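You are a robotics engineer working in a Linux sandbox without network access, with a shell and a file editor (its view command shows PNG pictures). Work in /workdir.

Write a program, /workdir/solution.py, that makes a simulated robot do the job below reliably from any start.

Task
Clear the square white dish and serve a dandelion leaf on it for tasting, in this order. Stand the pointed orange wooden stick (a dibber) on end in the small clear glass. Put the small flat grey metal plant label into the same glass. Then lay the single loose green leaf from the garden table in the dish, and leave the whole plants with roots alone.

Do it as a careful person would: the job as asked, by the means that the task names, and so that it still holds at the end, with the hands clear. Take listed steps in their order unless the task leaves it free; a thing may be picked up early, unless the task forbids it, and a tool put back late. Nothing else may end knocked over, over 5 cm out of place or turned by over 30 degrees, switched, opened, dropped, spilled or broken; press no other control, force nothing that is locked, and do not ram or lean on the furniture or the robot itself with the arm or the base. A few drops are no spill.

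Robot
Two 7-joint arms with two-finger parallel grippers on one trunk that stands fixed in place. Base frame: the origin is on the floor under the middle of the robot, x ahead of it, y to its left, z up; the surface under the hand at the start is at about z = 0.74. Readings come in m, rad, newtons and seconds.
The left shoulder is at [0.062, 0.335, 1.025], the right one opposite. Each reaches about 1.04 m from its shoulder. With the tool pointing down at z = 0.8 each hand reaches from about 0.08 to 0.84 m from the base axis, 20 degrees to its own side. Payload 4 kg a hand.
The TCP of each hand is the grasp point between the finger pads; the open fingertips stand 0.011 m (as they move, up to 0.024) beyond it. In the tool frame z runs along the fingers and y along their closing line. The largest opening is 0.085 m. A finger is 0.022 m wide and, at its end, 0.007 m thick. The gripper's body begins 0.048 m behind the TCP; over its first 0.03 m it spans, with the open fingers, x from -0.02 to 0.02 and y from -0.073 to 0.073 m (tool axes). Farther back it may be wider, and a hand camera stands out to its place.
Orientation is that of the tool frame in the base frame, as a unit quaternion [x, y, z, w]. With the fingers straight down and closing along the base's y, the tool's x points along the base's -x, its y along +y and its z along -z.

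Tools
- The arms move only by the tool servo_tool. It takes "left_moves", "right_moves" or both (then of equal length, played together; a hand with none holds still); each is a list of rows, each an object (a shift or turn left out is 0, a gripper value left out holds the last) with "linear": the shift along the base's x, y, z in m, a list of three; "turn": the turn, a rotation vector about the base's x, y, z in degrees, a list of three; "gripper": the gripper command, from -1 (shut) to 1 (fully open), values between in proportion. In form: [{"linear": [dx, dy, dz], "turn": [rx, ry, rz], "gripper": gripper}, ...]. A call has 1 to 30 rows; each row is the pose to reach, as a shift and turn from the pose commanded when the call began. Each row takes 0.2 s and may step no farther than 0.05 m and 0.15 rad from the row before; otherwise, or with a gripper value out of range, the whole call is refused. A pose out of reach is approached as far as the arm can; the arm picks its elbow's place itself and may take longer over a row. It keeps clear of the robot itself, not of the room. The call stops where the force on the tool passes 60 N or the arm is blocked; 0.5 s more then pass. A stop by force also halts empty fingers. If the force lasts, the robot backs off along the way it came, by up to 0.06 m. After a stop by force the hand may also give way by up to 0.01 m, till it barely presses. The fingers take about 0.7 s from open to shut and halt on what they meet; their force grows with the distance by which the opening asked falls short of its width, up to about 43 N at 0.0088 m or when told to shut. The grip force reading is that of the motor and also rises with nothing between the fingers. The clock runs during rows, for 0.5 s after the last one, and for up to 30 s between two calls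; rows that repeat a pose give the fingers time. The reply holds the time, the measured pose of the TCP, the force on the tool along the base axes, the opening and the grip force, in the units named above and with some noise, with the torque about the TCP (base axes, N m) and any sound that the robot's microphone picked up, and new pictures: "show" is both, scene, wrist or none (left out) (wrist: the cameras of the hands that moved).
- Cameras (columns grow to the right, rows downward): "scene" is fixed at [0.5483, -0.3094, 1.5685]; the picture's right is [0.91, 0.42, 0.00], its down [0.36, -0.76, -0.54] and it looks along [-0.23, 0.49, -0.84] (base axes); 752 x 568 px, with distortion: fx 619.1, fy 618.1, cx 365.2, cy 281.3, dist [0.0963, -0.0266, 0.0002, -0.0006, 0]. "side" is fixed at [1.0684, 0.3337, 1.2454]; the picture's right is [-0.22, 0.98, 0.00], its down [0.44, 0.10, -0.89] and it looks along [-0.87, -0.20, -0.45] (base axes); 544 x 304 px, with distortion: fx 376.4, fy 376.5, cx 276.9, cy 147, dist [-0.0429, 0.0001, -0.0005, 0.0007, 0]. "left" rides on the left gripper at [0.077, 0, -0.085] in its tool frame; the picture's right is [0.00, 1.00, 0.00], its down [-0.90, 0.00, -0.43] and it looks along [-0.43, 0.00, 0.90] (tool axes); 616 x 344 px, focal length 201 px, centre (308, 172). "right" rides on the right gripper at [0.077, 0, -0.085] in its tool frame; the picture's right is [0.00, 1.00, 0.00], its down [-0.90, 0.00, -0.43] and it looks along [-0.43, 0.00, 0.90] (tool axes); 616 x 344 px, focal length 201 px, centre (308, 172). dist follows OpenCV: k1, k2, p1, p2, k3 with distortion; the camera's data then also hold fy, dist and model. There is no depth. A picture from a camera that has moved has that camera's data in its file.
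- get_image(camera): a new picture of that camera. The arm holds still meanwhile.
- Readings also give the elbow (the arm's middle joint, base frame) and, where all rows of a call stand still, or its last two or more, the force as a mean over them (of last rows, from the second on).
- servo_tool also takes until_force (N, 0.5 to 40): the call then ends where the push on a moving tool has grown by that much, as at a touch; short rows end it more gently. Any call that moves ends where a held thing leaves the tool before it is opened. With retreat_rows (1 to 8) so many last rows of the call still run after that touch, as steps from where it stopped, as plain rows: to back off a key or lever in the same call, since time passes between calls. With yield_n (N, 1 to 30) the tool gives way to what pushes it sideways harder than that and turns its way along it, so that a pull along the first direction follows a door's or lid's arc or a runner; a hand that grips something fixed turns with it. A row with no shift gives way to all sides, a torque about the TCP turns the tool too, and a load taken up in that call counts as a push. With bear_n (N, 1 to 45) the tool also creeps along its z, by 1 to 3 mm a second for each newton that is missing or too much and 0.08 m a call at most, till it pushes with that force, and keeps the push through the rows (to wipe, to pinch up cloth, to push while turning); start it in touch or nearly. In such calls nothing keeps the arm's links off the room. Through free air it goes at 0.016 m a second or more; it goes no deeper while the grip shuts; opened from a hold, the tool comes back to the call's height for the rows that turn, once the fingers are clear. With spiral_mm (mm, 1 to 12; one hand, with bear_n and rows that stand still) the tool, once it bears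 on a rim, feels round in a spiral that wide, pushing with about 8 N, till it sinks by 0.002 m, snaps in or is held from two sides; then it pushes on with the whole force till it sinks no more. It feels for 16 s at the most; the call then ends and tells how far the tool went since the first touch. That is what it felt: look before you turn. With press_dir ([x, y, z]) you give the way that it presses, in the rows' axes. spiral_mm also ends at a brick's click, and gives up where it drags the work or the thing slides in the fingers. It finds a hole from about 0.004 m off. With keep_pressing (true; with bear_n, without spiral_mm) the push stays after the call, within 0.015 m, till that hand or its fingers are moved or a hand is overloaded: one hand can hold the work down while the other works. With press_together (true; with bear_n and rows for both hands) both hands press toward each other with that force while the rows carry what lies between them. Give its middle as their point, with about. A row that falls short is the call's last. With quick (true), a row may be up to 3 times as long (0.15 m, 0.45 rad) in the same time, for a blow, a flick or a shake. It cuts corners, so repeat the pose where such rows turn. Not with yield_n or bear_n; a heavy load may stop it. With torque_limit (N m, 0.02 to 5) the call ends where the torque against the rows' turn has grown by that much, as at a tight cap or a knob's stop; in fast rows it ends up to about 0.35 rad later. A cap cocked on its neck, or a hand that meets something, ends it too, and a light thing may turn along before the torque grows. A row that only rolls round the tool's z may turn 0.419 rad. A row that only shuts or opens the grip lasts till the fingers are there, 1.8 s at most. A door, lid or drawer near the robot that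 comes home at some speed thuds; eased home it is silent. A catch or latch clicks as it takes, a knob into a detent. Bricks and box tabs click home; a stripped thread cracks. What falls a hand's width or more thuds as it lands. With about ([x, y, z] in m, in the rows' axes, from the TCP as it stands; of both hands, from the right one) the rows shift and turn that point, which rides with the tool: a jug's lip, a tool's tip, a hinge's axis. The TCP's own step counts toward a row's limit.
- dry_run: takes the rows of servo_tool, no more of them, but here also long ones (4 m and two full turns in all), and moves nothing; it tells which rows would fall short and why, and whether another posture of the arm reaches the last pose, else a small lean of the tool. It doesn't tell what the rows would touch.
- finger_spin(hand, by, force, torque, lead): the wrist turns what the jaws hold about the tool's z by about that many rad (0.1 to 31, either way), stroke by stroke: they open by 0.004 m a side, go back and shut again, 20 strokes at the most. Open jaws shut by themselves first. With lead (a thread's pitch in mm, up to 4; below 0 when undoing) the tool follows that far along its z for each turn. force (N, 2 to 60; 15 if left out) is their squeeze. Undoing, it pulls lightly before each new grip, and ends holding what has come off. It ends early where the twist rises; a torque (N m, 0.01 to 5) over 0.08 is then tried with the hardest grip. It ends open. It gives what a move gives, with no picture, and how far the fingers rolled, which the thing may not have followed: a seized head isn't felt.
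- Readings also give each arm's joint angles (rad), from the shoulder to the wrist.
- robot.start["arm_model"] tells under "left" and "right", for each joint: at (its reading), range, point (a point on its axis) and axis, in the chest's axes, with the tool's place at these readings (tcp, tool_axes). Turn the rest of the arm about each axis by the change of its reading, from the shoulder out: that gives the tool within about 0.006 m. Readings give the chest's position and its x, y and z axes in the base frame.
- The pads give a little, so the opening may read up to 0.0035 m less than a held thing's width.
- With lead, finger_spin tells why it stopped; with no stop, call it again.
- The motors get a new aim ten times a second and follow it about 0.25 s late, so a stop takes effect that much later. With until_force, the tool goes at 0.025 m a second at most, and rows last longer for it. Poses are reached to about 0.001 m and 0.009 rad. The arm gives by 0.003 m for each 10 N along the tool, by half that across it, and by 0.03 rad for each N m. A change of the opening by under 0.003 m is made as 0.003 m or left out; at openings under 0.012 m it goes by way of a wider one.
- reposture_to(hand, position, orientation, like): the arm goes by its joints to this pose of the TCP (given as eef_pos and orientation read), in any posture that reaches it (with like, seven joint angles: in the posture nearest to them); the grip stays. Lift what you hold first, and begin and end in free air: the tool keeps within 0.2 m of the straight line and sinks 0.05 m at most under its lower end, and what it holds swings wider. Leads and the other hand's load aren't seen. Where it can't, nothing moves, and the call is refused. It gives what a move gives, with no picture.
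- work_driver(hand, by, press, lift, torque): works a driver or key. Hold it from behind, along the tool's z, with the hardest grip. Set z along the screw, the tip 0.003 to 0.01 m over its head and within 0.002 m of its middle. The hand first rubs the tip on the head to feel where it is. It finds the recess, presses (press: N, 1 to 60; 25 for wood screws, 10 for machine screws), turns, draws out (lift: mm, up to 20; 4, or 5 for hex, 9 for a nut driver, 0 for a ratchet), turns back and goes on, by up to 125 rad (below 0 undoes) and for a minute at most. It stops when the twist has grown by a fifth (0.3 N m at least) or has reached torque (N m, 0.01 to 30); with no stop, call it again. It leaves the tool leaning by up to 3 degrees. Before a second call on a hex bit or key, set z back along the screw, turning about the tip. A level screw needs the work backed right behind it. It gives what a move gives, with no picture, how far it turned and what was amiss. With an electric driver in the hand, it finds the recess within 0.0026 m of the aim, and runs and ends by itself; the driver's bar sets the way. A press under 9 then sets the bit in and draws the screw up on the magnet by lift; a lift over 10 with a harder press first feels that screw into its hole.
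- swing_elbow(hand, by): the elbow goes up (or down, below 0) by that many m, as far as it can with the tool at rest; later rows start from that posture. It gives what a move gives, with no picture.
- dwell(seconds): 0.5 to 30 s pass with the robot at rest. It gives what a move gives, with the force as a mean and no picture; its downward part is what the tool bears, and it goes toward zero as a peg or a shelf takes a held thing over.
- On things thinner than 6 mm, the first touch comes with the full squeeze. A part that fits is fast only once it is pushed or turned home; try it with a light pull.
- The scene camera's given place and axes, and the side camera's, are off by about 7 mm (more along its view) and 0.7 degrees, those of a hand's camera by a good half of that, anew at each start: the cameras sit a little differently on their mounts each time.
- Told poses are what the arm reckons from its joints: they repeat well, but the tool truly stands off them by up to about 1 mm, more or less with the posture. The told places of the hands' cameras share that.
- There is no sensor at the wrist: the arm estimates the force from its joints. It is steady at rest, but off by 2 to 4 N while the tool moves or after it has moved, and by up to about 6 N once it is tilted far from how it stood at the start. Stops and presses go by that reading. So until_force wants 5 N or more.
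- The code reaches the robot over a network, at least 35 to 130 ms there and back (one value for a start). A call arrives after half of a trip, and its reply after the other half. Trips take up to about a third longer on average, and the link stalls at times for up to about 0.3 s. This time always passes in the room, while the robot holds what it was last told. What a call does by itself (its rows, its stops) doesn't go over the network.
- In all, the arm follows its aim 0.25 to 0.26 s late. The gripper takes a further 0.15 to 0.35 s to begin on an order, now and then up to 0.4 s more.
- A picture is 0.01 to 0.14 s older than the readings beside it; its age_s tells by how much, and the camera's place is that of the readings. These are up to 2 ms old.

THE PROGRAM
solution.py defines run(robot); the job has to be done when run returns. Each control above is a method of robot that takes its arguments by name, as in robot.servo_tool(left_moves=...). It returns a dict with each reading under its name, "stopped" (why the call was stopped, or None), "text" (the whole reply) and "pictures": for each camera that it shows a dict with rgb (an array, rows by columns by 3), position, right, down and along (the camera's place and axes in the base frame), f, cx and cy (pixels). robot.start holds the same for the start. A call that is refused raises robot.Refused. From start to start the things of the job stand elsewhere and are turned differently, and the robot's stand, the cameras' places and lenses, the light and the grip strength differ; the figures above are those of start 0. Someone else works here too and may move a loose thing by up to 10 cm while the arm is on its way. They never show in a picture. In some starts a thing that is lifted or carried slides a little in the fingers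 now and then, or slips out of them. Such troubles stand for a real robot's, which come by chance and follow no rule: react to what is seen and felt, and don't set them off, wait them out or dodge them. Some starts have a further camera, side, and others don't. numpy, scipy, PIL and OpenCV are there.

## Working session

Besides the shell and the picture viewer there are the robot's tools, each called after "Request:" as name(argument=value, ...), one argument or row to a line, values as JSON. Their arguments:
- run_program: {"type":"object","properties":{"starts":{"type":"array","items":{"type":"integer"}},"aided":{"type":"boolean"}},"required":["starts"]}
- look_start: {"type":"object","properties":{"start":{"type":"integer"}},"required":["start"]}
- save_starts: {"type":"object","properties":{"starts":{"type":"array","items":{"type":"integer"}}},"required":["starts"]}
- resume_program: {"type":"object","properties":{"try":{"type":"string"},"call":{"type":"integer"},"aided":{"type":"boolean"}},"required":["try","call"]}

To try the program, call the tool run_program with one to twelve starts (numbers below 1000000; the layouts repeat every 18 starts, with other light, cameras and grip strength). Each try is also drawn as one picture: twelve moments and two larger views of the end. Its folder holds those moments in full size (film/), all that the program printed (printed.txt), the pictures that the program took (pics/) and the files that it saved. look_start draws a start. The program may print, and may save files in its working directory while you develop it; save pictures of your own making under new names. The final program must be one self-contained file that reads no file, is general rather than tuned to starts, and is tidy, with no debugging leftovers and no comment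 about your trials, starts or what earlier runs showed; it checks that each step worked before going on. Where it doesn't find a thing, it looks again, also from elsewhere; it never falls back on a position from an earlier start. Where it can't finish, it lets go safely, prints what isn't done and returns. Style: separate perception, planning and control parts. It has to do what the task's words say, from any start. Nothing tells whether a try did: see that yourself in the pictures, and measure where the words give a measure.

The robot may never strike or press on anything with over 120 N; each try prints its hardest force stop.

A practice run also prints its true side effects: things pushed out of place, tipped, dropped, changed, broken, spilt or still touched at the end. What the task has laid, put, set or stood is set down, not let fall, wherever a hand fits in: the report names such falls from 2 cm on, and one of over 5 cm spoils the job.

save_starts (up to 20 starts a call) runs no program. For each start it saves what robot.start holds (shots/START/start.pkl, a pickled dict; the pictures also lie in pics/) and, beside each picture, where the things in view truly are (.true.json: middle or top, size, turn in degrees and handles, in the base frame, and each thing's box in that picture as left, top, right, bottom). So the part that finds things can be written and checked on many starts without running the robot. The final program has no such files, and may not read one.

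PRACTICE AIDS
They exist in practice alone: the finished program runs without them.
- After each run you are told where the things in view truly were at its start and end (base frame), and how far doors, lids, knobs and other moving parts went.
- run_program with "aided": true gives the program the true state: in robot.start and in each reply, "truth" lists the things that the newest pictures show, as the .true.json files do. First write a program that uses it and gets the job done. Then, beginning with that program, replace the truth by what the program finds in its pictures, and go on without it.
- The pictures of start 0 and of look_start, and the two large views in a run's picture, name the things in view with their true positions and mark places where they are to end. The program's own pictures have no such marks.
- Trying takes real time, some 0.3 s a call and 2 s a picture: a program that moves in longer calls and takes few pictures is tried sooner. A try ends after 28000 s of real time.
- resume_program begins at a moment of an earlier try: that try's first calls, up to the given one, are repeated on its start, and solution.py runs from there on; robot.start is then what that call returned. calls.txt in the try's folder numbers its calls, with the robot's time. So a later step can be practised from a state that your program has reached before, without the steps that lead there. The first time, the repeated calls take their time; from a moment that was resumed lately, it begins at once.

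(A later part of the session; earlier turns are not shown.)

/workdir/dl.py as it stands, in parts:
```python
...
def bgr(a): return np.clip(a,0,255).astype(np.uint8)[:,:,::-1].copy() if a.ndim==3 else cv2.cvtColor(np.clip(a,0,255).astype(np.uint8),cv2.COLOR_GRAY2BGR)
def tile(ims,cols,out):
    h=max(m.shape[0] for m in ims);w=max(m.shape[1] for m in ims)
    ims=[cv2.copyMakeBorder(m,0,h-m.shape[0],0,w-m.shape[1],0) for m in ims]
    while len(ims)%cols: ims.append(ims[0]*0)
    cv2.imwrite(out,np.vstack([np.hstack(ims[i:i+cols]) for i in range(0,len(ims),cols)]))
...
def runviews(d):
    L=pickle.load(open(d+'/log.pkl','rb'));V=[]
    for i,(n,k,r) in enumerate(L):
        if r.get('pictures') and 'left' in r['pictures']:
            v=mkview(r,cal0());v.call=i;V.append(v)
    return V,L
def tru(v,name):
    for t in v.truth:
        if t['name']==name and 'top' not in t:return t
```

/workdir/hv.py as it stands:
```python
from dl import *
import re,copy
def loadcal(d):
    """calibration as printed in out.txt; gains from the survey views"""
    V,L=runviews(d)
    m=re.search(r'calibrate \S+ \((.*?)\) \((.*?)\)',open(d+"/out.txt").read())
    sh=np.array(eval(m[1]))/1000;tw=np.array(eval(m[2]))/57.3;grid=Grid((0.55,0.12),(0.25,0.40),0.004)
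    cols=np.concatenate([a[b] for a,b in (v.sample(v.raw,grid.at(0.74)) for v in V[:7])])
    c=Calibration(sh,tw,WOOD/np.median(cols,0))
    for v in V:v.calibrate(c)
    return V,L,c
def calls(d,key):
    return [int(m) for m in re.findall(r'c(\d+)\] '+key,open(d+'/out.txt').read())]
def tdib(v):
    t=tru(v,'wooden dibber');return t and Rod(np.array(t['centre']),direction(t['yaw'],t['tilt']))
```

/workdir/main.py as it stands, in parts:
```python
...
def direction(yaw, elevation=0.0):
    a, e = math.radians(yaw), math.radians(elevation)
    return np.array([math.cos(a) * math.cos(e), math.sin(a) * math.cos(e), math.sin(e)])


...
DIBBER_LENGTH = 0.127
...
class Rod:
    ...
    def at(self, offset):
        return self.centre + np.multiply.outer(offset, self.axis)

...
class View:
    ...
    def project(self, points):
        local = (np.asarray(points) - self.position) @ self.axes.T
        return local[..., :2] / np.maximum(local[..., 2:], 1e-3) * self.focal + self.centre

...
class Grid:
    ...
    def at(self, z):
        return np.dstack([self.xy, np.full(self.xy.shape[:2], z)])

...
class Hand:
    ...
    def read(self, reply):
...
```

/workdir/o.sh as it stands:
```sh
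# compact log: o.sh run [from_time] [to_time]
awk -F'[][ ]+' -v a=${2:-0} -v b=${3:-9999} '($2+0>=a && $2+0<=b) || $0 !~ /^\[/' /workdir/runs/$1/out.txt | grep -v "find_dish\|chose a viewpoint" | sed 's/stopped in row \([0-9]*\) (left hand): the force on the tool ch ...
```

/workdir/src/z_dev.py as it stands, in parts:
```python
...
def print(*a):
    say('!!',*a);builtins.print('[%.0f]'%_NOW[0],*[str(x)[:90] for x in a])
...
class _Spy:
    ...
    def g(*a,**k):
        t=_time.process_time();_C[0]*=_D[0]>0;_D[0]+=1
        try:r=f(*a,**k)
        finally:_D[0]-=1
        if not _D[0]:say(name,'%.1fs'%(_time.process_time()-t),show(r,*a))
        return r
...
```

Request:
run_program(
  starts=[221,223,226,230,232,237],
  aided=true,
)

```text
start 221: the program ran to its end; ended at 259 s after 157 calls; force stops 0; side effects: none; picture: runs/061_start221/film.png
truly, at the start (base frame, m): wooden dibber middle [0.48, 0.163, 0.76], turned 161.0 degrees; small glass top [0.514, 0.43, 0.749], turned 143.0 degrees; zinc plant label middle [0.514, 0.171, 0.747], turned -22.0 degrees; dandelion leaf middle [0.47, -0.121, 0.741], its own corners [[0.418, -0.068, 0.741], [0.481, -0.165, 0.743], [0.514, -0.154, 0.743], [0.423, -0.064, 0.741]], 100% lying open; dish top [0.527, 0.191, 0.746], turned 71.0 degrees; twine spool middle [0.506, 0.086, 0.778], turned 90.0 degrees; small glass middle [0.514, 0.43, 0.769], turned 143.0 degrees; twine end middle [0.552, 0.082, 0.752]; short twine middle [0.591, 0.027, 0.741]; square dish middle [0.527, 0.191, 0.749], turned 71.0 degrees; twine coil middle [0.592, 0.114, 0.742]; cigarette stub middle [0.661, 0.096, 0.76], turned 98.0 degrees; wooden salad bowl middle [0.715, 0.51, 0.795], turned 90.0 degrees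; cigarette stub middle [0.668, 0.086, 0.753], turned 170.0 degrees; cigarette stub middle [0.675, 0.098, 0.76], turned 78.0 degrees; cigarette stub middle [0.667, 0.108, 0.753], turned 174.0 degrees
truly, at the end (base frame, m): wooden dibber middle [0.508, 0.448, 0.803], turned 101.0 degrees; small glass top [0.514, 0.43, 0.749], turned 143.0 degrees; zinc plant label middle [0.525, 0.435, 0.773], turned -66.0 degrees; dandelion leaf middle [0.523, 0.197, 0.751], its own corners [[0.497, 0.258, 0.768], [0.515, 0.154, 0.747], [0.55, 0.149, 0.751], [0.503, 0.26, 0.767]], 100% lying open; dish top [0.528, 0.192, 0.746], turned 71.0 degrees; square dish middle [0.528, 0.192, 0.749], turned 71.0 degrees; twine spool middle [0.506, 0.086, 0.778], turned 90.0 degrees; twine end middle [0.552, 0.082, 0.752]; twine coil middle [0.592, 0.114, 0.742]; small glass middle [0.514, 0.43, 0.769], turned 143.0 degrees; cigarette stub middle [0.661, 0.096, 0.76], turned 98.0 degrees; cigarette stub middle [0.672, 0.119, 0.753], turned -178.0 degrees; cigarette stub middle [0.667, 0.108, 0.753], turned 174.0 degrees; cigarette stub middle [0.675, 0.098, 0.76], turned 78.0 degrees; ashtray middle [0.67, 0.102, 0.753], turned 90.0 degrees; cigarette stub middle [0.674, 0.097, 0.753], turned -174.0 degrees
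[55] SHIFT dibber (3,23)
[79] SHIFT glass-dibber (-22,19)
[125] SHIFT label (37,-21)
[171] SHIFT glass-label (17,71)
[220] SHIFT leaf (30,-11)
[239] SHIFT dish (49,29)
[258] The job is done.

start 223: the program ran to its end; ended at 303 s after 189 calls; force stops 0; side effects: none; picture: runs/061_start223/film.png
truly, at the start (base frame, m): wooden dibber middle [0.43, 0.162, 0.76], turned 161.0 degrees; small glass top [0.3, 0.101, 0.749], turned 30.0 degrees; zinc plant label middle [0.465, 0.171, 0.747], turned -22.0 degrees; dandelion leaf middle [0.42, -0.121, 0.741], its own corners [[0.368, -0.068, 0.741], [0.431, -0.165, 0.743], [0.464, -0.154, 0.743], [0.373, -0.064, 0.741]], 100% lying open; dish top [0.478, 0.191, 0.746], turned 71.0 degrees; square dish middle [0.477, 0.191, 0.749], turned 71.0 degrees; twine spool middle [0.456, 0.086, 0.778], turned 90.0 degrees; twine coil middle [0.542, 0.114, 0.742]; twine end middle [0.502, 0.082, 0.752]; small glass middle [0.3, 0.101, 0.769], turned 30.0 degrees; cigarette stub middle [0.622, 0.119, 0.753], turned -178.0 degrees; cigarette stub middle [0.611, 0.096, 0.76], turned 98.0 degrees; cigarette stub middle [0.617, 0.108, 0.753], turned 174.0 degrees; cigarette stub middle [0.625, 0.098, 0.76], turned 78.0 degrees; ashtray middle [0.62, 0.102, 0.753], turned 90.0 degrees; cigarette stub middle [0.624, 0.097, 0.753], turned -174.0 degrees
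truly, at the end (base frame, m): wooden dibber middle [0.283, 0.091, 0.811], turned -151.0 degrees; small glass top [0.3, 0.101, 0.749], turned 31.0 degrees; zinc plant label middle [0.306, 0.104, 0.774], turned 26.0 degrees; dandelion leaf middle [0.471, 0.192, 0.75], its own corners [[0.438, 0.256, 0.755], [0.468, 0.149, 0.747], [0.502, 0.147, 0.752], [0.435, 0.251, 0.759]], 100% lying open; dish top [0.478, 0.191, 0.746], turned 71.0 degrees; square dish middle [0.477, 0.191, 0.749], turned 71.0 degrees; twine spool middle [0.456, 0.086, 0.778], turned 90.0 degrees; twine end middle [0.502, 0.082, 0.752]; twine coil middle [0.542, 0.114, 0.742]; cigarette stub middle [0.611, 0.096, 0.76], turned 98.0 degrees; small glass middle [0.3, 0.101, 0.769], turned 31.0 degrees; cigarette stub middle [0.622, 0.119, 0.753], turned -178.0 degrees; cigarette stub middle [0.617, 0.108, 0.753], turned 174.0 degrees; cigarette stub middle [0.625, 0.098, 0.76], turned 78.0 degrees; ashtray middle [0.62, 0.102, 0.753], turned 90.0 degrees; cigarette stub middle [0.624, 0.097, 0.753], turned -174.0 degrees
[54] SHIFT dibber (38,2)
[78] SHIFT glass-dibber (28,49)
[139] SHIFT label (-59,-6)
[193] SHIFT glass-label (-35,-91)
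[241] SHIFT leaf (-42,74)
[245] the leaf is no longer where it was
[284] SHIFT dish (39,2)
[303] The job is done.

start 226: the program ran to its end; ended at 265 s after 167 calls; force stops 0; side effects: none; picture: runs/061_start226/film.png
truly, at the start (base frame, m): wooden dibber middle [0.48, 0.112, 0.76], turned 161.0 degrees; small glass top [0.507, 0.319, 0.749], turned 28.0 degrees; zinc plant label middle [0.515, 0.121, 0.747], turned -22.0 degrees; dandelion leaf middle [0.47, -0.171, 0.741], its own corners [[0.418, -0.118, 0.741], [0.481, -0.215, 0.743], [0.514, -0.204, 0.743], [0.423, -0.114, 0.741]], 100% lying open; dish top [0.528, 0.141, 0.746], turned 71.0 degrees; small glass middle [0.507, 0.319, 0.769], turned 28.0 degrees; wooden salad bowl middle [0.715, 0.46, 0.795], turned 90.0 degrees; twine spool middle [0.506, 0.036, 0.778], turned 90.0 degrees; twine end middle [0.552, 0.032, 0.752]; square dish middle [0.527, 0.141, 0.749], turned 71.0 degrees; short twine middle [0.591, -0.023, 0.741]; twine coil middle [0.592, 0.064, 0.742]; cigarette stub middle [0.661, 0.046, 0.76], turned 98.0 degrees; cigarette stub middle [0.668, 0.036, 0.753], turned 170.0 degrees; cigarette stub middle [0.675, 0.048, 0.76], turned 78.0 degrees; cigarette stub middle [0.667, 0.058, 0.753], turned 174.0 degrees
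truly, at the end (base frame, m): wooden dibber middle [0.492, 0.333, 0.812], turned 136.0 degrees; small glass top [0.507, 0.319, 0.749], turned 28.0 degrees; zinc plant label middle [0.506, 0.313, 0.769], turned 0.0 degrees; dandelion leaf middle [0.502, 0.147, 0.757], its own corners [[0.501, 0.197, 0.784], [0.472, 0.125, 0.752], [0.493, 0.097, 0.759], [0.501, 0.192, 0.787]], 100% lying open; dish top [0.527, 0.141, 0.746], turned 71.0 degrees; square dish middle [0.527, 0.141, 0.749], turned 71.0 degrees; twine spool middle [0.506, 0.036, 0.778], turned 90.0 degrees; small glass middle [0.507, 0.319, 0.769], turned 28.0 degrees; twine end middle [0.552, 0.032, 0.752]; twine coil middle [0.592, 0.064, 0.742]; cigarette stub middle [0.661, 0.046, 0.76], turned 98.0 degrees; cigarette stub middle [0.672, 0.069, 0.753], turned -178.0 degrees; cigarette stub middle [0.667, 0.058, 0.753], turned 174.0 degrees; cigarette stub middle [0.675, 0.048, 0.76], turned 78.0 degrees; ashtray middle [0.67, 0.052, 0.753], turned 90.0 degrees; cigarette stub middle [0.674, 0.047, 0.753], turned -174.0 degrees
[54] SHIFT dibber (18,-22)
[78] SHIFT glass-dibber (-45,-43)
[124] SHIFT label (54,-20)
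[168] SHIFT glass-label (28,-24)
[209] SHIFT leaf (-8,-58)
[212] the leaf is no longer where it was
[243] SHIFT dish (41,63)
[265] The job is done.

start 230: the program ran to its end; ended at 274 s after 169 calls; force stops 0; side effects: none; picture: runs/061_start230/film.png
truly, at the start (base frame, m): wooden dibber middle [0.48, 0.163, 0.76], turned 161.0 degrees; small glass top [0.661, 0.196, 0.749], turned -76.0 degrees; zinc plant label middle [0.514, 0.171, 0.747], turned -22.0 degrees; dandelion leaf middle [0.47, -0.121, 0.741], its own corners [[0.418, -0.068, 0.741], [0.481, -0.165, 0.743], [0.514, -0.154, 0.743], [0.423, -0.064, 0.741]], 100% lying open; dish top [0.527, 0.191, 0.746], turned 71.0 degrees; twine spool middle [0.506, 0.086, 0.778], turned 90.0 degrees; square dish middle [0.527, 0.191, 0.749], turned 71.0 degrees; wooden salad bowl middle [0.715, 0.51, 0.795], turned 90.0 degrees; small glass middle [0.661, 0.196, 0.769], turned -76.0 degrees; short twine middle [0.591, 0.027, 0.741]; twine end middle [0.552, 0.082, 0.752]; twine coil middle [0.592, 0.114, 0.742]; dandelion flower middle [0.788, 0.298, 0.748], turned 124.0 degrees; cigarette stub middle [0.661, 0.096, 0.76], turned 98.0 degrees; chopping board middle [0.714, -0.16, 0.744], turned -48.0 degrees; cigarette stub middle [0.672, 0.119, 0.753], turned -178.0 degrees
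truly, at the end (base frame, m): wooden dibber middle [0.67, 0.213, 0.812], turned 51.0 degrees; small glass top [0.661, 0.196, 0.749], turned -76.0 degrees; zinc plant label middle [0.653, 0.196, 0.771], turned -80.0 degrees; dandelion leaf middle [0.527, 0.196, 0.75], its own corners [[0.493, 0.259, 0.754], [0.526, 0.152, 0.747], [0.561, 0.153, 0.752], [0.492, 0.256, 0.76]], 100% lying open; dish top [0.527, 0.192, 0.746], turned 71.0 degrees; square dish middle [0.527, 0.192, 0.749], turned 71.0 degrees; twine spool middle [0.506, 0.086, 0.778], turned 90.0 degrees; small glass middle [0.661, 0.196, 0.769], turned -76.0 degrees; twine end middle [0.552, 0.082, 0.752]; twine coil middle [0.593, 0.115, 0.742]; cigarette stub middle [0.661, 0.096, 0.76], turned 98.0 degrees; cigarette stub middle [0.672, 0.119, 0.753], turned -178.0 degrees; cigarette stub middle [0.667, 0.108, 0.753], turned 174.0 degrees; cigarette stub middle [0.675, 0.098, 0.76], turned 78.0 degrees; ashtray middle [0.67, 0.102, 0.753], turned 90.0 degrees; cigarette stub middle [0.674, 0.097, 0.753], turned -174.0 degrees
[55] SHIFT dibber (32,14)
[79] SHIFT glass-dibber (-1,24)
[127] SHIFT label (-25,52)
[174] SHIFT glass-label (52,72)
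[219] SHIFT leaf (1,52)
[223] the leaf is no longer where it was
[254] SHIFT dish (-87,11)
[274] The job is done.

start 232: the program ran to its end; ended at 257 s after 164 calls; force stops 0; side effects: none; picture: runs/061_start232/film.png
truly, at the start (base frame, m): wooden dibber middle [0.48, 0.063, 0.76], turned 161.0 degrees; small glass top [0.338, 0.158, 0.749], turned -75.0 degrees; zinc plant label middle [0.515, 0.071, 0.747], turned -22.0 degrees; dandelion leaf middle [0.47, -0.221, 0.741], its own corners [[0.418, -0.168, 0.741], [0.481, -0.265, 0.743], [0.514, -0.254, 0.743], [0.423, -0.164, 0.741]], 100% lying open; dish top [0.528, 0.091, 0.746], turned 71.0 degrees; twine spool middle [0.506, -0.014, 0.778], turned 90.0 degrees; square dish middle [0.527, 0.091, 0.749], turned 71.0 degrees; wooden salad bowl middle [0.715, 0.41, 0.795], turned 90.0 degrees; small glass middle [0.338, 0.158, 0.769], turned -75.0 degrees; twine end middle [0.552, -0.018, 0.752]; short twine middle [0.591, -0.073, 0.741]; twine coil middle [0.592, 0.014, 0.742]; dandelion flower middle [0.788, 0.198, 0.748], turned 124.0 degrees; cigarette stub middle [0.672, 0.019, 0.753], turned -178.0 degrees; cigarette stub middle [0.667, 0.008, 0.753], turned 174.0 degrees; cigarette stub middle [0.661, -0.004, 0.76], turned 98.0 degrees
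truly, at the end (base frame, m): wooden dibber middle [0.319, 0.163, 0.811], turned 169.0 degrees; small glass top [0.338, 0.158, 0.749], turned -75.0 degrees; zinc plant label middle [0.345, 0.163, 0.771], turned -53.0 degrees; dandelion leaf middle [0.52, 0.094, 0.75], its own corners [[0.487, 0.157, 0.756], [0.514, 0.051, 0.747], [0.549, 0.048, 0.752], [0.487, 0.154, 0.762]], 100% lying open; dish top [0.527, 0.092, 0.746], turned 71.0 degrees; square dish middle [0.527, 0.092, 0.749], turned 71.0 degrees; twine spool middle [0.506, -0.014, 0.778], turned 90.0 degrees; twine end middle [0.552, -0.018, 0.752]; small glass middle [0.338, 0.158, 0.769], turned -75.0 degrees; twine coil middle [0.592, 0.014, 0.742]; cigarette stub middle [0.661, -0.004, 0.76], turned 98.0 degrees; cigarette stub middle [0.672, 0.019, 0.753], turned -178.0 degrees; cigarette stub middle [0.667, 0.008, 0.753], turned 174.0 degrees; cigarette stub middle [0.675, -0.002, 0.76], turned 78.0 degrees; ashtray middle [0.67, 0.002, 0.753], turned 90.0 degrees; cigarette stub middle [0.674, -0.003, 0.753], turned -174.0 degrees
[52] SHIFT dibber (-70,-21)
[76] SHIFT glass-dibber (45,13)
[120] SHIFT label (56,77)
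[164] SHIFT glass-label (-30,-67)
[208] SHIFT leaf (-36,35)
[212] the leaf is no longer where it was
[238] SHIFT dish (-68,28)
[257] The job is done.

start 237: the program ran to its end; ended at 273 s after 159 calls; force stops 0; side effects: none; picture: runs/061_start237/film.png
truly, at the start (base frame, m): wooden dibber middle [0.53, 0.113, 0.76], turned 161.0 degrees; small glass top [0.54, 0.392, 0.749], turned -116.0 degrees; zinc plant label middle [0.564, 0.121, 0.747], turned -22.0 degrees; dandelion leaf middle [0.52, -0.171, 0.741], its own corners [[0.468, -0.118, 0.741], [0.531, -0.215, 0.743], [0.564, -0.204, 0.743], [0.473, -0.114, 0.741]], 100% lying open; dish top [0.577, 0.141, 0.746], turned 71.0 degrees; small glass middle [0.54, 0.392, 0.769], turned -116.0 degrees; twine spool middle [0.556, 0.036, 0.778], turned 90.0 degrees; twine end middle [0.602, 0.032, 0.752]
truly, at the end (base frame, m): wooden dibber middle [0.524, 0.405, 0.812], turned 135.0 degrees; small glass top [0.54, 0.392, 0.749], turned -116.0 degrees; zinc plant label middle [0.538, 0.386, 0.771], turned -13.0 degrees; dandelion leaf middle [0.571, 0.144, 0.75], its own corners [[0.537, 0.208, 0.756], [0.571, 0.1, 0.754], [0.606, 0.103, 0.748], [0.535, 0.204, 0.761]], 100% lying open; dish top [0.577, 0.142, 0.746], turned 71.0 degrees; square dish middle [0.577, 0.142, 0.749], turned 71.0 degrees; twine spool middle [0.556, 0.036, 0.778], turned 90.0 degrees; twine end middle [0.602, 0.032, 0.752]; twine coil middle [0.642, 0.064, 0.742]; cigarette stub middle [0.711, 0.047, 0.76], turned 98.0 degrees; cigarette stub middle [0.722, 0.07, 0.753], turned -178.0 degrees; cigarette stub middle [0.717, 0.059, 0.753], turned 174.0 degrees; cigarette stub middle [0.725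, 0.049, 0.76], turned 78.0 degrees; small glass middle [0.54, 0.392, 0.769], turned -116.0 degrees; ashtray middle [0.72, 0.053, 0.753], turned 90.0 degrees; cigarette stub middle [0.724, 0.048, 0.753], turned -174.0 degrees
[65] SHIFT dibber (-20,18)
[89] SHIFT glass-dibber (-22,-4)
[135] SHIFT label (65,-43)
[182] SHIFT glass-label (-60,-71)
[227] SHIFT leaf (36,-17)
[253] SHIFT dish (29,-10)
[273] The job is done.
```

```bash
cd /workdir && sh o.sh 061_start221 70 215 | grep -v "label_\(pin\|per\|gra\)" | cut -c1-170; cat xs1.py; grep -h "find_standing_dibber" runs/05[3789]*/out.txt runs/06*/out.txt | awk '{for(i=1;i<=NF;i++) if($i=="el") print int($(i+1)/3)*3}' | sort -n | uniq -c
```

```text
[ 75.3 c36]    servo (441.8,173.0,777.4) w 0.026 gf 0.0 F [3.3, 2.0, -1.4] 
[ 77.3 c37]    servo (441.8,173.0,777.5) w 0.0141 gf 28.9 F [3.0, 1.8, -1.4] 
[ 78.9 c38] !! SHIFT glass-dibber (-22,19)
[ 78.9 c38] dibber_stands 16
[ 84.2 c40] chose the glass (488.0,459.1,855.3) h120 z(-0.38,0.66,-0.65) room 32.2
[ 85.0 c41] glass_candidates [('(387.3,453.8)', 0.32)] | T (514,430,769) 143.0 0 
[ 88.9 c44] glass_candidates [('(512.8,430.3)', 0.53)] | T (514,430,769) 143.0 0 
[ 88.9 c44] dibber_stands 17
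[ 92.3 c46] chose the glass (510.1,440.6,855.3) h105 z(-0.20,0.73,-0.65) room 33.3
[ 93.1 c47] glass_candidates [('(513.8,432.3)', 0.58)] | T (514,430,769) 143.0 0 
[ 93.1 c47] inhand hover dibber true end (0.4,1.9,-1.5) mid (-0.4,0.4,-0.1) ang 2
[ 96.2 c48]    servo (512.0,432.2,877.3) w 0.0136 gf 29.1 F [-2.1, 0.4, 0.4] 
[101.2 c49]    servo (510.3,440.9,859.2) w 0.0136 gf 28.6 F [-0.9, 0.8, -1.2] 
[103.2 c50]    servo (509.9,440.1,855.8) w 0.0136 gf 29.1 F [-1.8, 0.6, -0.1] TOUCH
[104.0 c51] inhand rel dibber true end (0.0,1.3,-1.4) mid (-0.6,0.0,-0.4) ang 2
[105.8 c52]    servo (509.9,440.1,855.8) w 0.0304 gf 0.0 F [-0.7, 1.8, -0.9] 
[111.1 c56] glass_candidates [('(512.8,430.3)', 0.63)] | T (514,430,769) 143.0 0 
[119.9 c62] find_standing_dibber (507.0,448.2,811.3) yaw 98.2 el 78.1 c0.6 | T (507,448,812) 99.0 79 
[124.6 c65] find_lying_label (514.4,170.5,746.7) yaw 157.4 el 0.0 c0.94 | T (514,171,747) -22.0 1 
[124.6 c66] !! SHIFT label (37,-21)
[130.3 c68] chose the label (551.3,149.8,770.0) h247 z(-0.00,-0.00,-1.00) room 19.0
[131.1 c69] find_lying_label (514.6,171.3,746.7) yaw 157.4 el 0.0 c0.88 | T (514,171,747) -22.0 1 
[134.0 c71] chose the label (514.6,171.3,764.4) h247 z(-0.00,-0.00,-1.00) room 24.4
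[134.8 c72] find_lying_label (515.1,171.1,746.7) yaw 157.7 el 0.0 c0.93 | T (514,171,747) -22.0 1 
[139.9 c81]    servo (514.5,171.4,769.7) w 0.0651 gf 0.1 F [0.0, 2.0, -1.9] 
[142.2 c82]    servo (515.0,170.2,764.2) w 0.0651 gf 0.4 F [-0.3, 1.5, 0.2] TOUCH
[145.8 c84]    servo (516.7,170.3,764.5) w 0.0572 gf 17.3 F [0.0, 1.5, 9.4] 
[149.4 c87] inhand rel label true end (0.6,0.7,0.1) mid (0.5,0.7,0.2) ang 0
[151.2 c88]    servo (475.8,182.7,777.3) w 0.0651 gf 0.1 F [1.5, 1.2, -1.2] 
[157.4 c92] find_lying_label (474.8,183.4,754.1) yaw 160.1 el 14.6 c0.73 | T (475,183,754) -19.0 14 
[162.0 c95] chose the label (453.2,191.3,779.7) h160 z(0.35,-0.13,-0.93) room 47.7
[162.8 c96] find_lying_label (474.5,183.6,754.1) yaw 160.4 el 14.6 c0.77 | T (475,183,754) -19.0 14 
[167.5 c99]    servo (452.3,191.0,779.9) w 0.0196 gf 0.1 F [2.1, 0.5, -2.9] 
[169.5 c100]    servo (452.4,190.9,780.1) w 0.0099 gf 17.8 F [2.1, 0.5, -2.8] 
[171.1 c101] !! SHIFT glass-label (17,71)
[171.1 c101] label_drops 76
[179.0 c104] chose the glass (523.1,479.8,826.8) h64 z(0.32,0.66,-0.68) room 5.7
[179.8 c105] glass_candidates [('(417.4,519.6)', 0.36)] | T (514,430,769) 143.0 0 
[183.8 c108] glass_candidates [('(514.4,429.6)', 0.5)] | T (514,430,769) 143.0 0 
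[186.4 c111] glass_candidates [('(514.4,431.1)', 0.49)] | T (514,430,769) 143.0 0 
[186.4 c111] label_drops 180
[191.8 c113] chose the glass (519.6,416.2,825.0) h109 z(-0.21,0.61,-0.76) room 4.8
[192.6 c114] glass_candidates [('(514.4,431.1)', 0.6)] | T (514,430,769) 143.0 0 
[192.6 c114] inhand hover label true end (-0.1,0.5,0.5) mid (-0.4,0.2,0.9) ang 1
[196.7 c115]    servo (519.9,416.0,825.1) w 0.0099 gf 18.0 F [-1.1, 2.1, 0.8] 
[197.5 c116] inhand rel label true end (4.5,-0.2,-8.7) mid (1.2,-0.0,-3.0) ang 13 SLID
[199.3 c117]    servo (520.0,416.4,824.0) w 0.0152 gf 0.1 F [-1.7, 1.7, -0.7] 
[205.0 c121] glass_candidates [('(514.4,429.6)', 0.61)] | T (514,430,769) 143.0 0 
[213.8 c127] find_standing_dibber (507.5,447.6,801.8) yaw 100.4 el 53.9 c0.61 | T (508,448,803) 101.0 54 
[213.8 c127] label_in_glass 0.16 | T (525,435,773) -66.0 73 
[213.8 c127] find_lying_label None c0.0 | T (525,435,773) -66.0 73 

def run(robot):
    import random
    job=Job(robot);hand=job.hand;out=open('trials.txt','w');rnd=random.Random(int(1e4*robot.start['left_eef_pos'][0]))
    Hand(robot, "right").swing_aside(RIGHT_SHOULDER, RIGHT_REST)
    job.accomplish(job.survey, lambda: job.world.glass)
    job.accomplish(job.stand_dibber, job.dibber_is_in)
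    w=job.world;heading=job.lean
    def truth():
        hand.picture();T={t['name']:t for t in hand.reply['truth'] if 'top' not in t}
        t=T['wooden dibber'];g=T['small glass']
        a=direction(t['yaw'],t['tilt']);a=a if a[2]>0 else -a
        if a@direction(heading)<0 and abs(a[2])<0.995:a=a*[-1,-1,1]
        return Rod(np.array(t['centre']),a),at_height(g['centre'],TABLE)
    def show(r,g):
        f=r.at(0.008-DIBBER_LENGTH/2)-g
        return 'foot %+5.1f %+5.1f z %4.1f el %4.1f'%(1e3*f@direction(heading),1e3*f@direction(heading+90),1e3*f[2],elevation_of(r.axis))
    job.travel(placing(tool(heading,50),[0,0,0.07],w.standing.at(0.03)),0.03)
    for trial in range(N):
        r,g=truth()
        yaw=yaw_of(r.axis);yaw=heading+np.clip(wrap(yaw-heading),-25,25)
        rot=turn_onto(direction(yaw,elevation_of(r.axis)),r.axis)@tool(yaw,50+81-elevation_of(r.axis)-rnd.uniform(0,12) if elevation_of(r.axis)>65 else 55)
        pose=placing(rot,[0,0,FINGER_TIP-0.008],r.at(0.028))
        hand.move([pose.backed(0.04)],step=0.02,width=0.03);hand.move([pose],step=0.012);hand.clamp()
        held=centred(r.into(hand.pose))
        off,el=VAR[trial%len(VAR)]
        rot=turn_onto(tool(heading,50)@held.axis,direction(heading,81))@tool(heading,50)
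        ball=held.at(0.008-DIBBER_LENGTH/2);floor=g+(GLASS_FLOOR+0.008)*UP
        inside=placing(rot,ball,floor+0.012*UP)
        hand.move([hand.pose.shifted(0.004*r.axis),inside],step=0.005,turn_step=4)
        rot=turn_onto(tool(heading,50)@held.axis,direction(heading,el))@tool(heading,50)
        stand=placing(rot,ball,floor+0.001*(off+rnd.uniform(-2,2))*direction(heading)+0.001*rnd.uniform(-2,2)*direction(heading+90))
        hand.move([stand.shifted(0.006*UP)],step=0.005,turn_step=4)
        job.feel([stand.shifted(0.002*UP)],0.001,beyond=0.009)
        a=show(*truth())
        hand.grip(0.03);hand.move([hand.pose.backed(0.05)],step=0.015)
        r,g2=truth()
        builtins.print(off,el,'|',a,'->',show(r,g2),'glass',_f(g2-g,n=0),file=out,flush=True)
N=40;VAR=[(7,81),(7,77),(10,81),(10,84),(4,81)]
      3 51
      2 54
      3 69
     12 72
     40 75
     26 78
```

```bash
cd /workdir && cat > t30.py <<'EOF'
from hv import *
import sys
d=sys.argv[1]
V,L=runviews(d)
for v in V:
    t=tru(v,'wooden dibber');g=tru(v,'small glass')
    if t and t['centre'][2]>0.79 and g:
        r=tdib(v);f=r.at(0.008-DIBBER_LENGTH/2)-np.array(g['centre'])
        print(v.call,v.r['time'],t['centre'],t['yaw'],t['tilt'],'foot along %.1f across %.1f'%(1e3*f@direction(t['yaw']),1e3*f@direction(t['yaw']+90)))
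ims=[]
for c in map(int,sys.argv[2:]):
    v=next(v for v in V if v.call==c);p=v.project(np.array([0.514,0.43,0.78])).astype(int)
    m=cv2.copyMakeBorder(bgr(v.raw),100,100,100,100,0)[p[1]:p[1]+200,p[0]:p[0]+200];m=cv2.resize(m,None,fx=2,fy=2,interpolation=cv2.INTER_CUBIC);cv2.putText(m,'c%d'%c,(2,14),0,0.5,(0,0,255),2);ims.append(m)
if ims:tile(ims,3,'m.png')
EOF
python t30.py runs/061_start221 56 105 111 114 116 121
```

```text
41 85.0 [0.488, 0.458, 0.888] 118.0 80 foot along 27.3 across 9.8
44 88.9 [0.439, 0.425, 0.883] 119.0 22 foot along -19.5 across 68.0
47 93.1 [0.51, 0.438, 0.887] 97.0 79 foot along -2.2 across 3.0
51 104.0 [0.508, 0.447, 0.813] 99.0 80 foot along 8.1 across 3.3
56 111.1 [0.507, 0.448, 0.812] 99.0 79 foot along 8.3 across 4.1
59 115.2 [0.507, 0.448, 0.812] 99.0 79 foot along 8.3 across 4.1
62 119.9 [0.507, 0.448, 0.812] 99.0 79 foot along 8.3 across 4.1
96 162.8 [0.507, 0.448, 0.812] 99.0 79 foot along 8.3 across 4.1
105 179.8 [0.508, 0.448, 0.803] 102.0 54 foot along -13.8 across 2.1
108 183.8 [0.508, 0.448, 0.803] 102.0 54 foot along -13.8 across 2.1
111 186.4 [0.508, 0.448, 0.803] 102.0 54 foot along -13.8 across 2.1
114 192.6 [0.508, 0.448, 0.803] 102.0 54 foot along -13.8 across 2.1
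116 197.5 [0.508, 0.448, 0.803] 101.0 54 foot along -13.8 across 2.5
121 205.0 [0.508, 0.448, 0.803] 101.0 54 foot along -13.8 across 2.5
124 209.1 [0.508, 0.448, 0.803] 101.0 54 foot along -13.8 across 2.5
127 213.8 [0.508, 0.448, 0.803] 101.0 54 foot along -13.8 across 2.5
146 243.3 [0.508, 0.448, 0.803] 101.0 54 foot along -13.8 across 2.5
149 246.2 [0.508, 0.448, 0.803] 101.0 54 foot along -13.8 across 2.5
156 256.5 [0.508, 0.448, 0.803] 101.0 54 foot along -13.8 across 2.5
```

View /workdir/m.png

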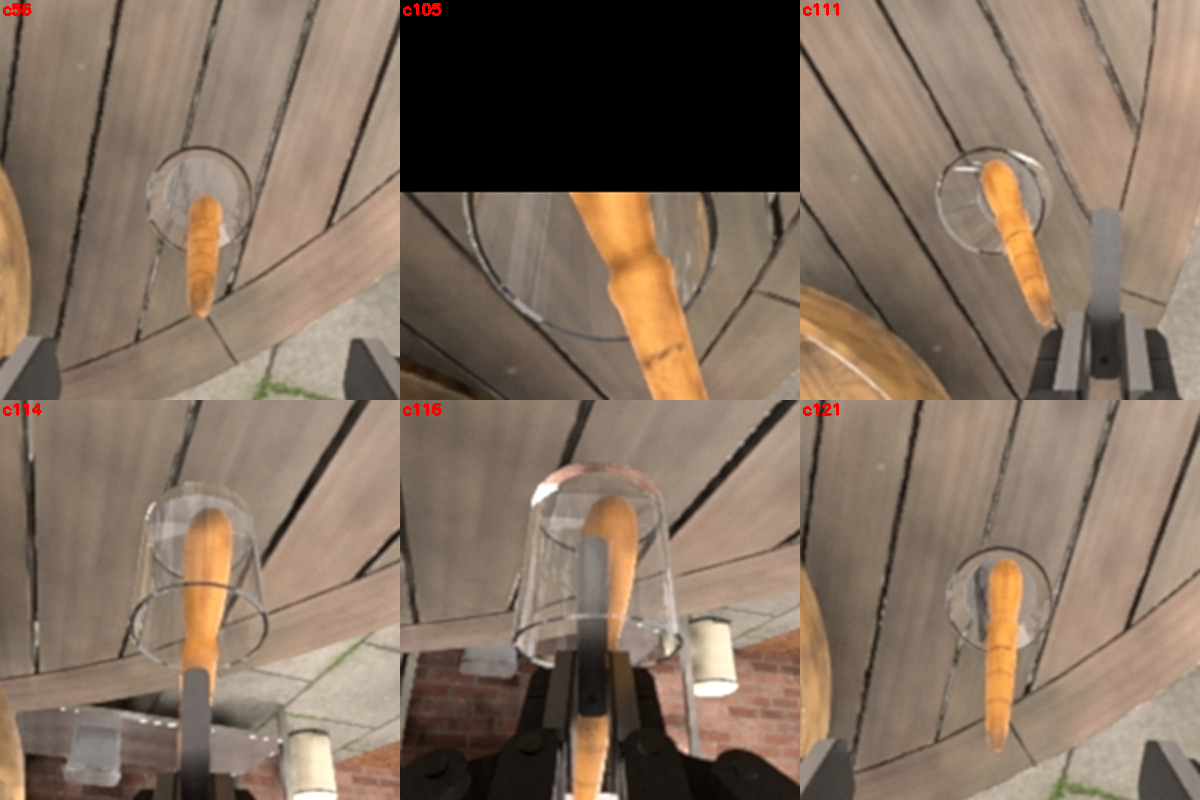

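```bash
cd /workdir; cat mk.sh; sh mk.sh; cp main.py solution.py; wc -l solution.py; python -c "import ast;ast.parse(open('solution.py').read())"; grep -n "open(\|pickle\|truth" solution.py
```

```text
cd /workdir; cat src/[a-e]*.py > main.py; cat main.py src/z_dev.py > solution.py; python -c "import solution"; python chk.py
unused: [] []
long: []
1683 solution.py
```

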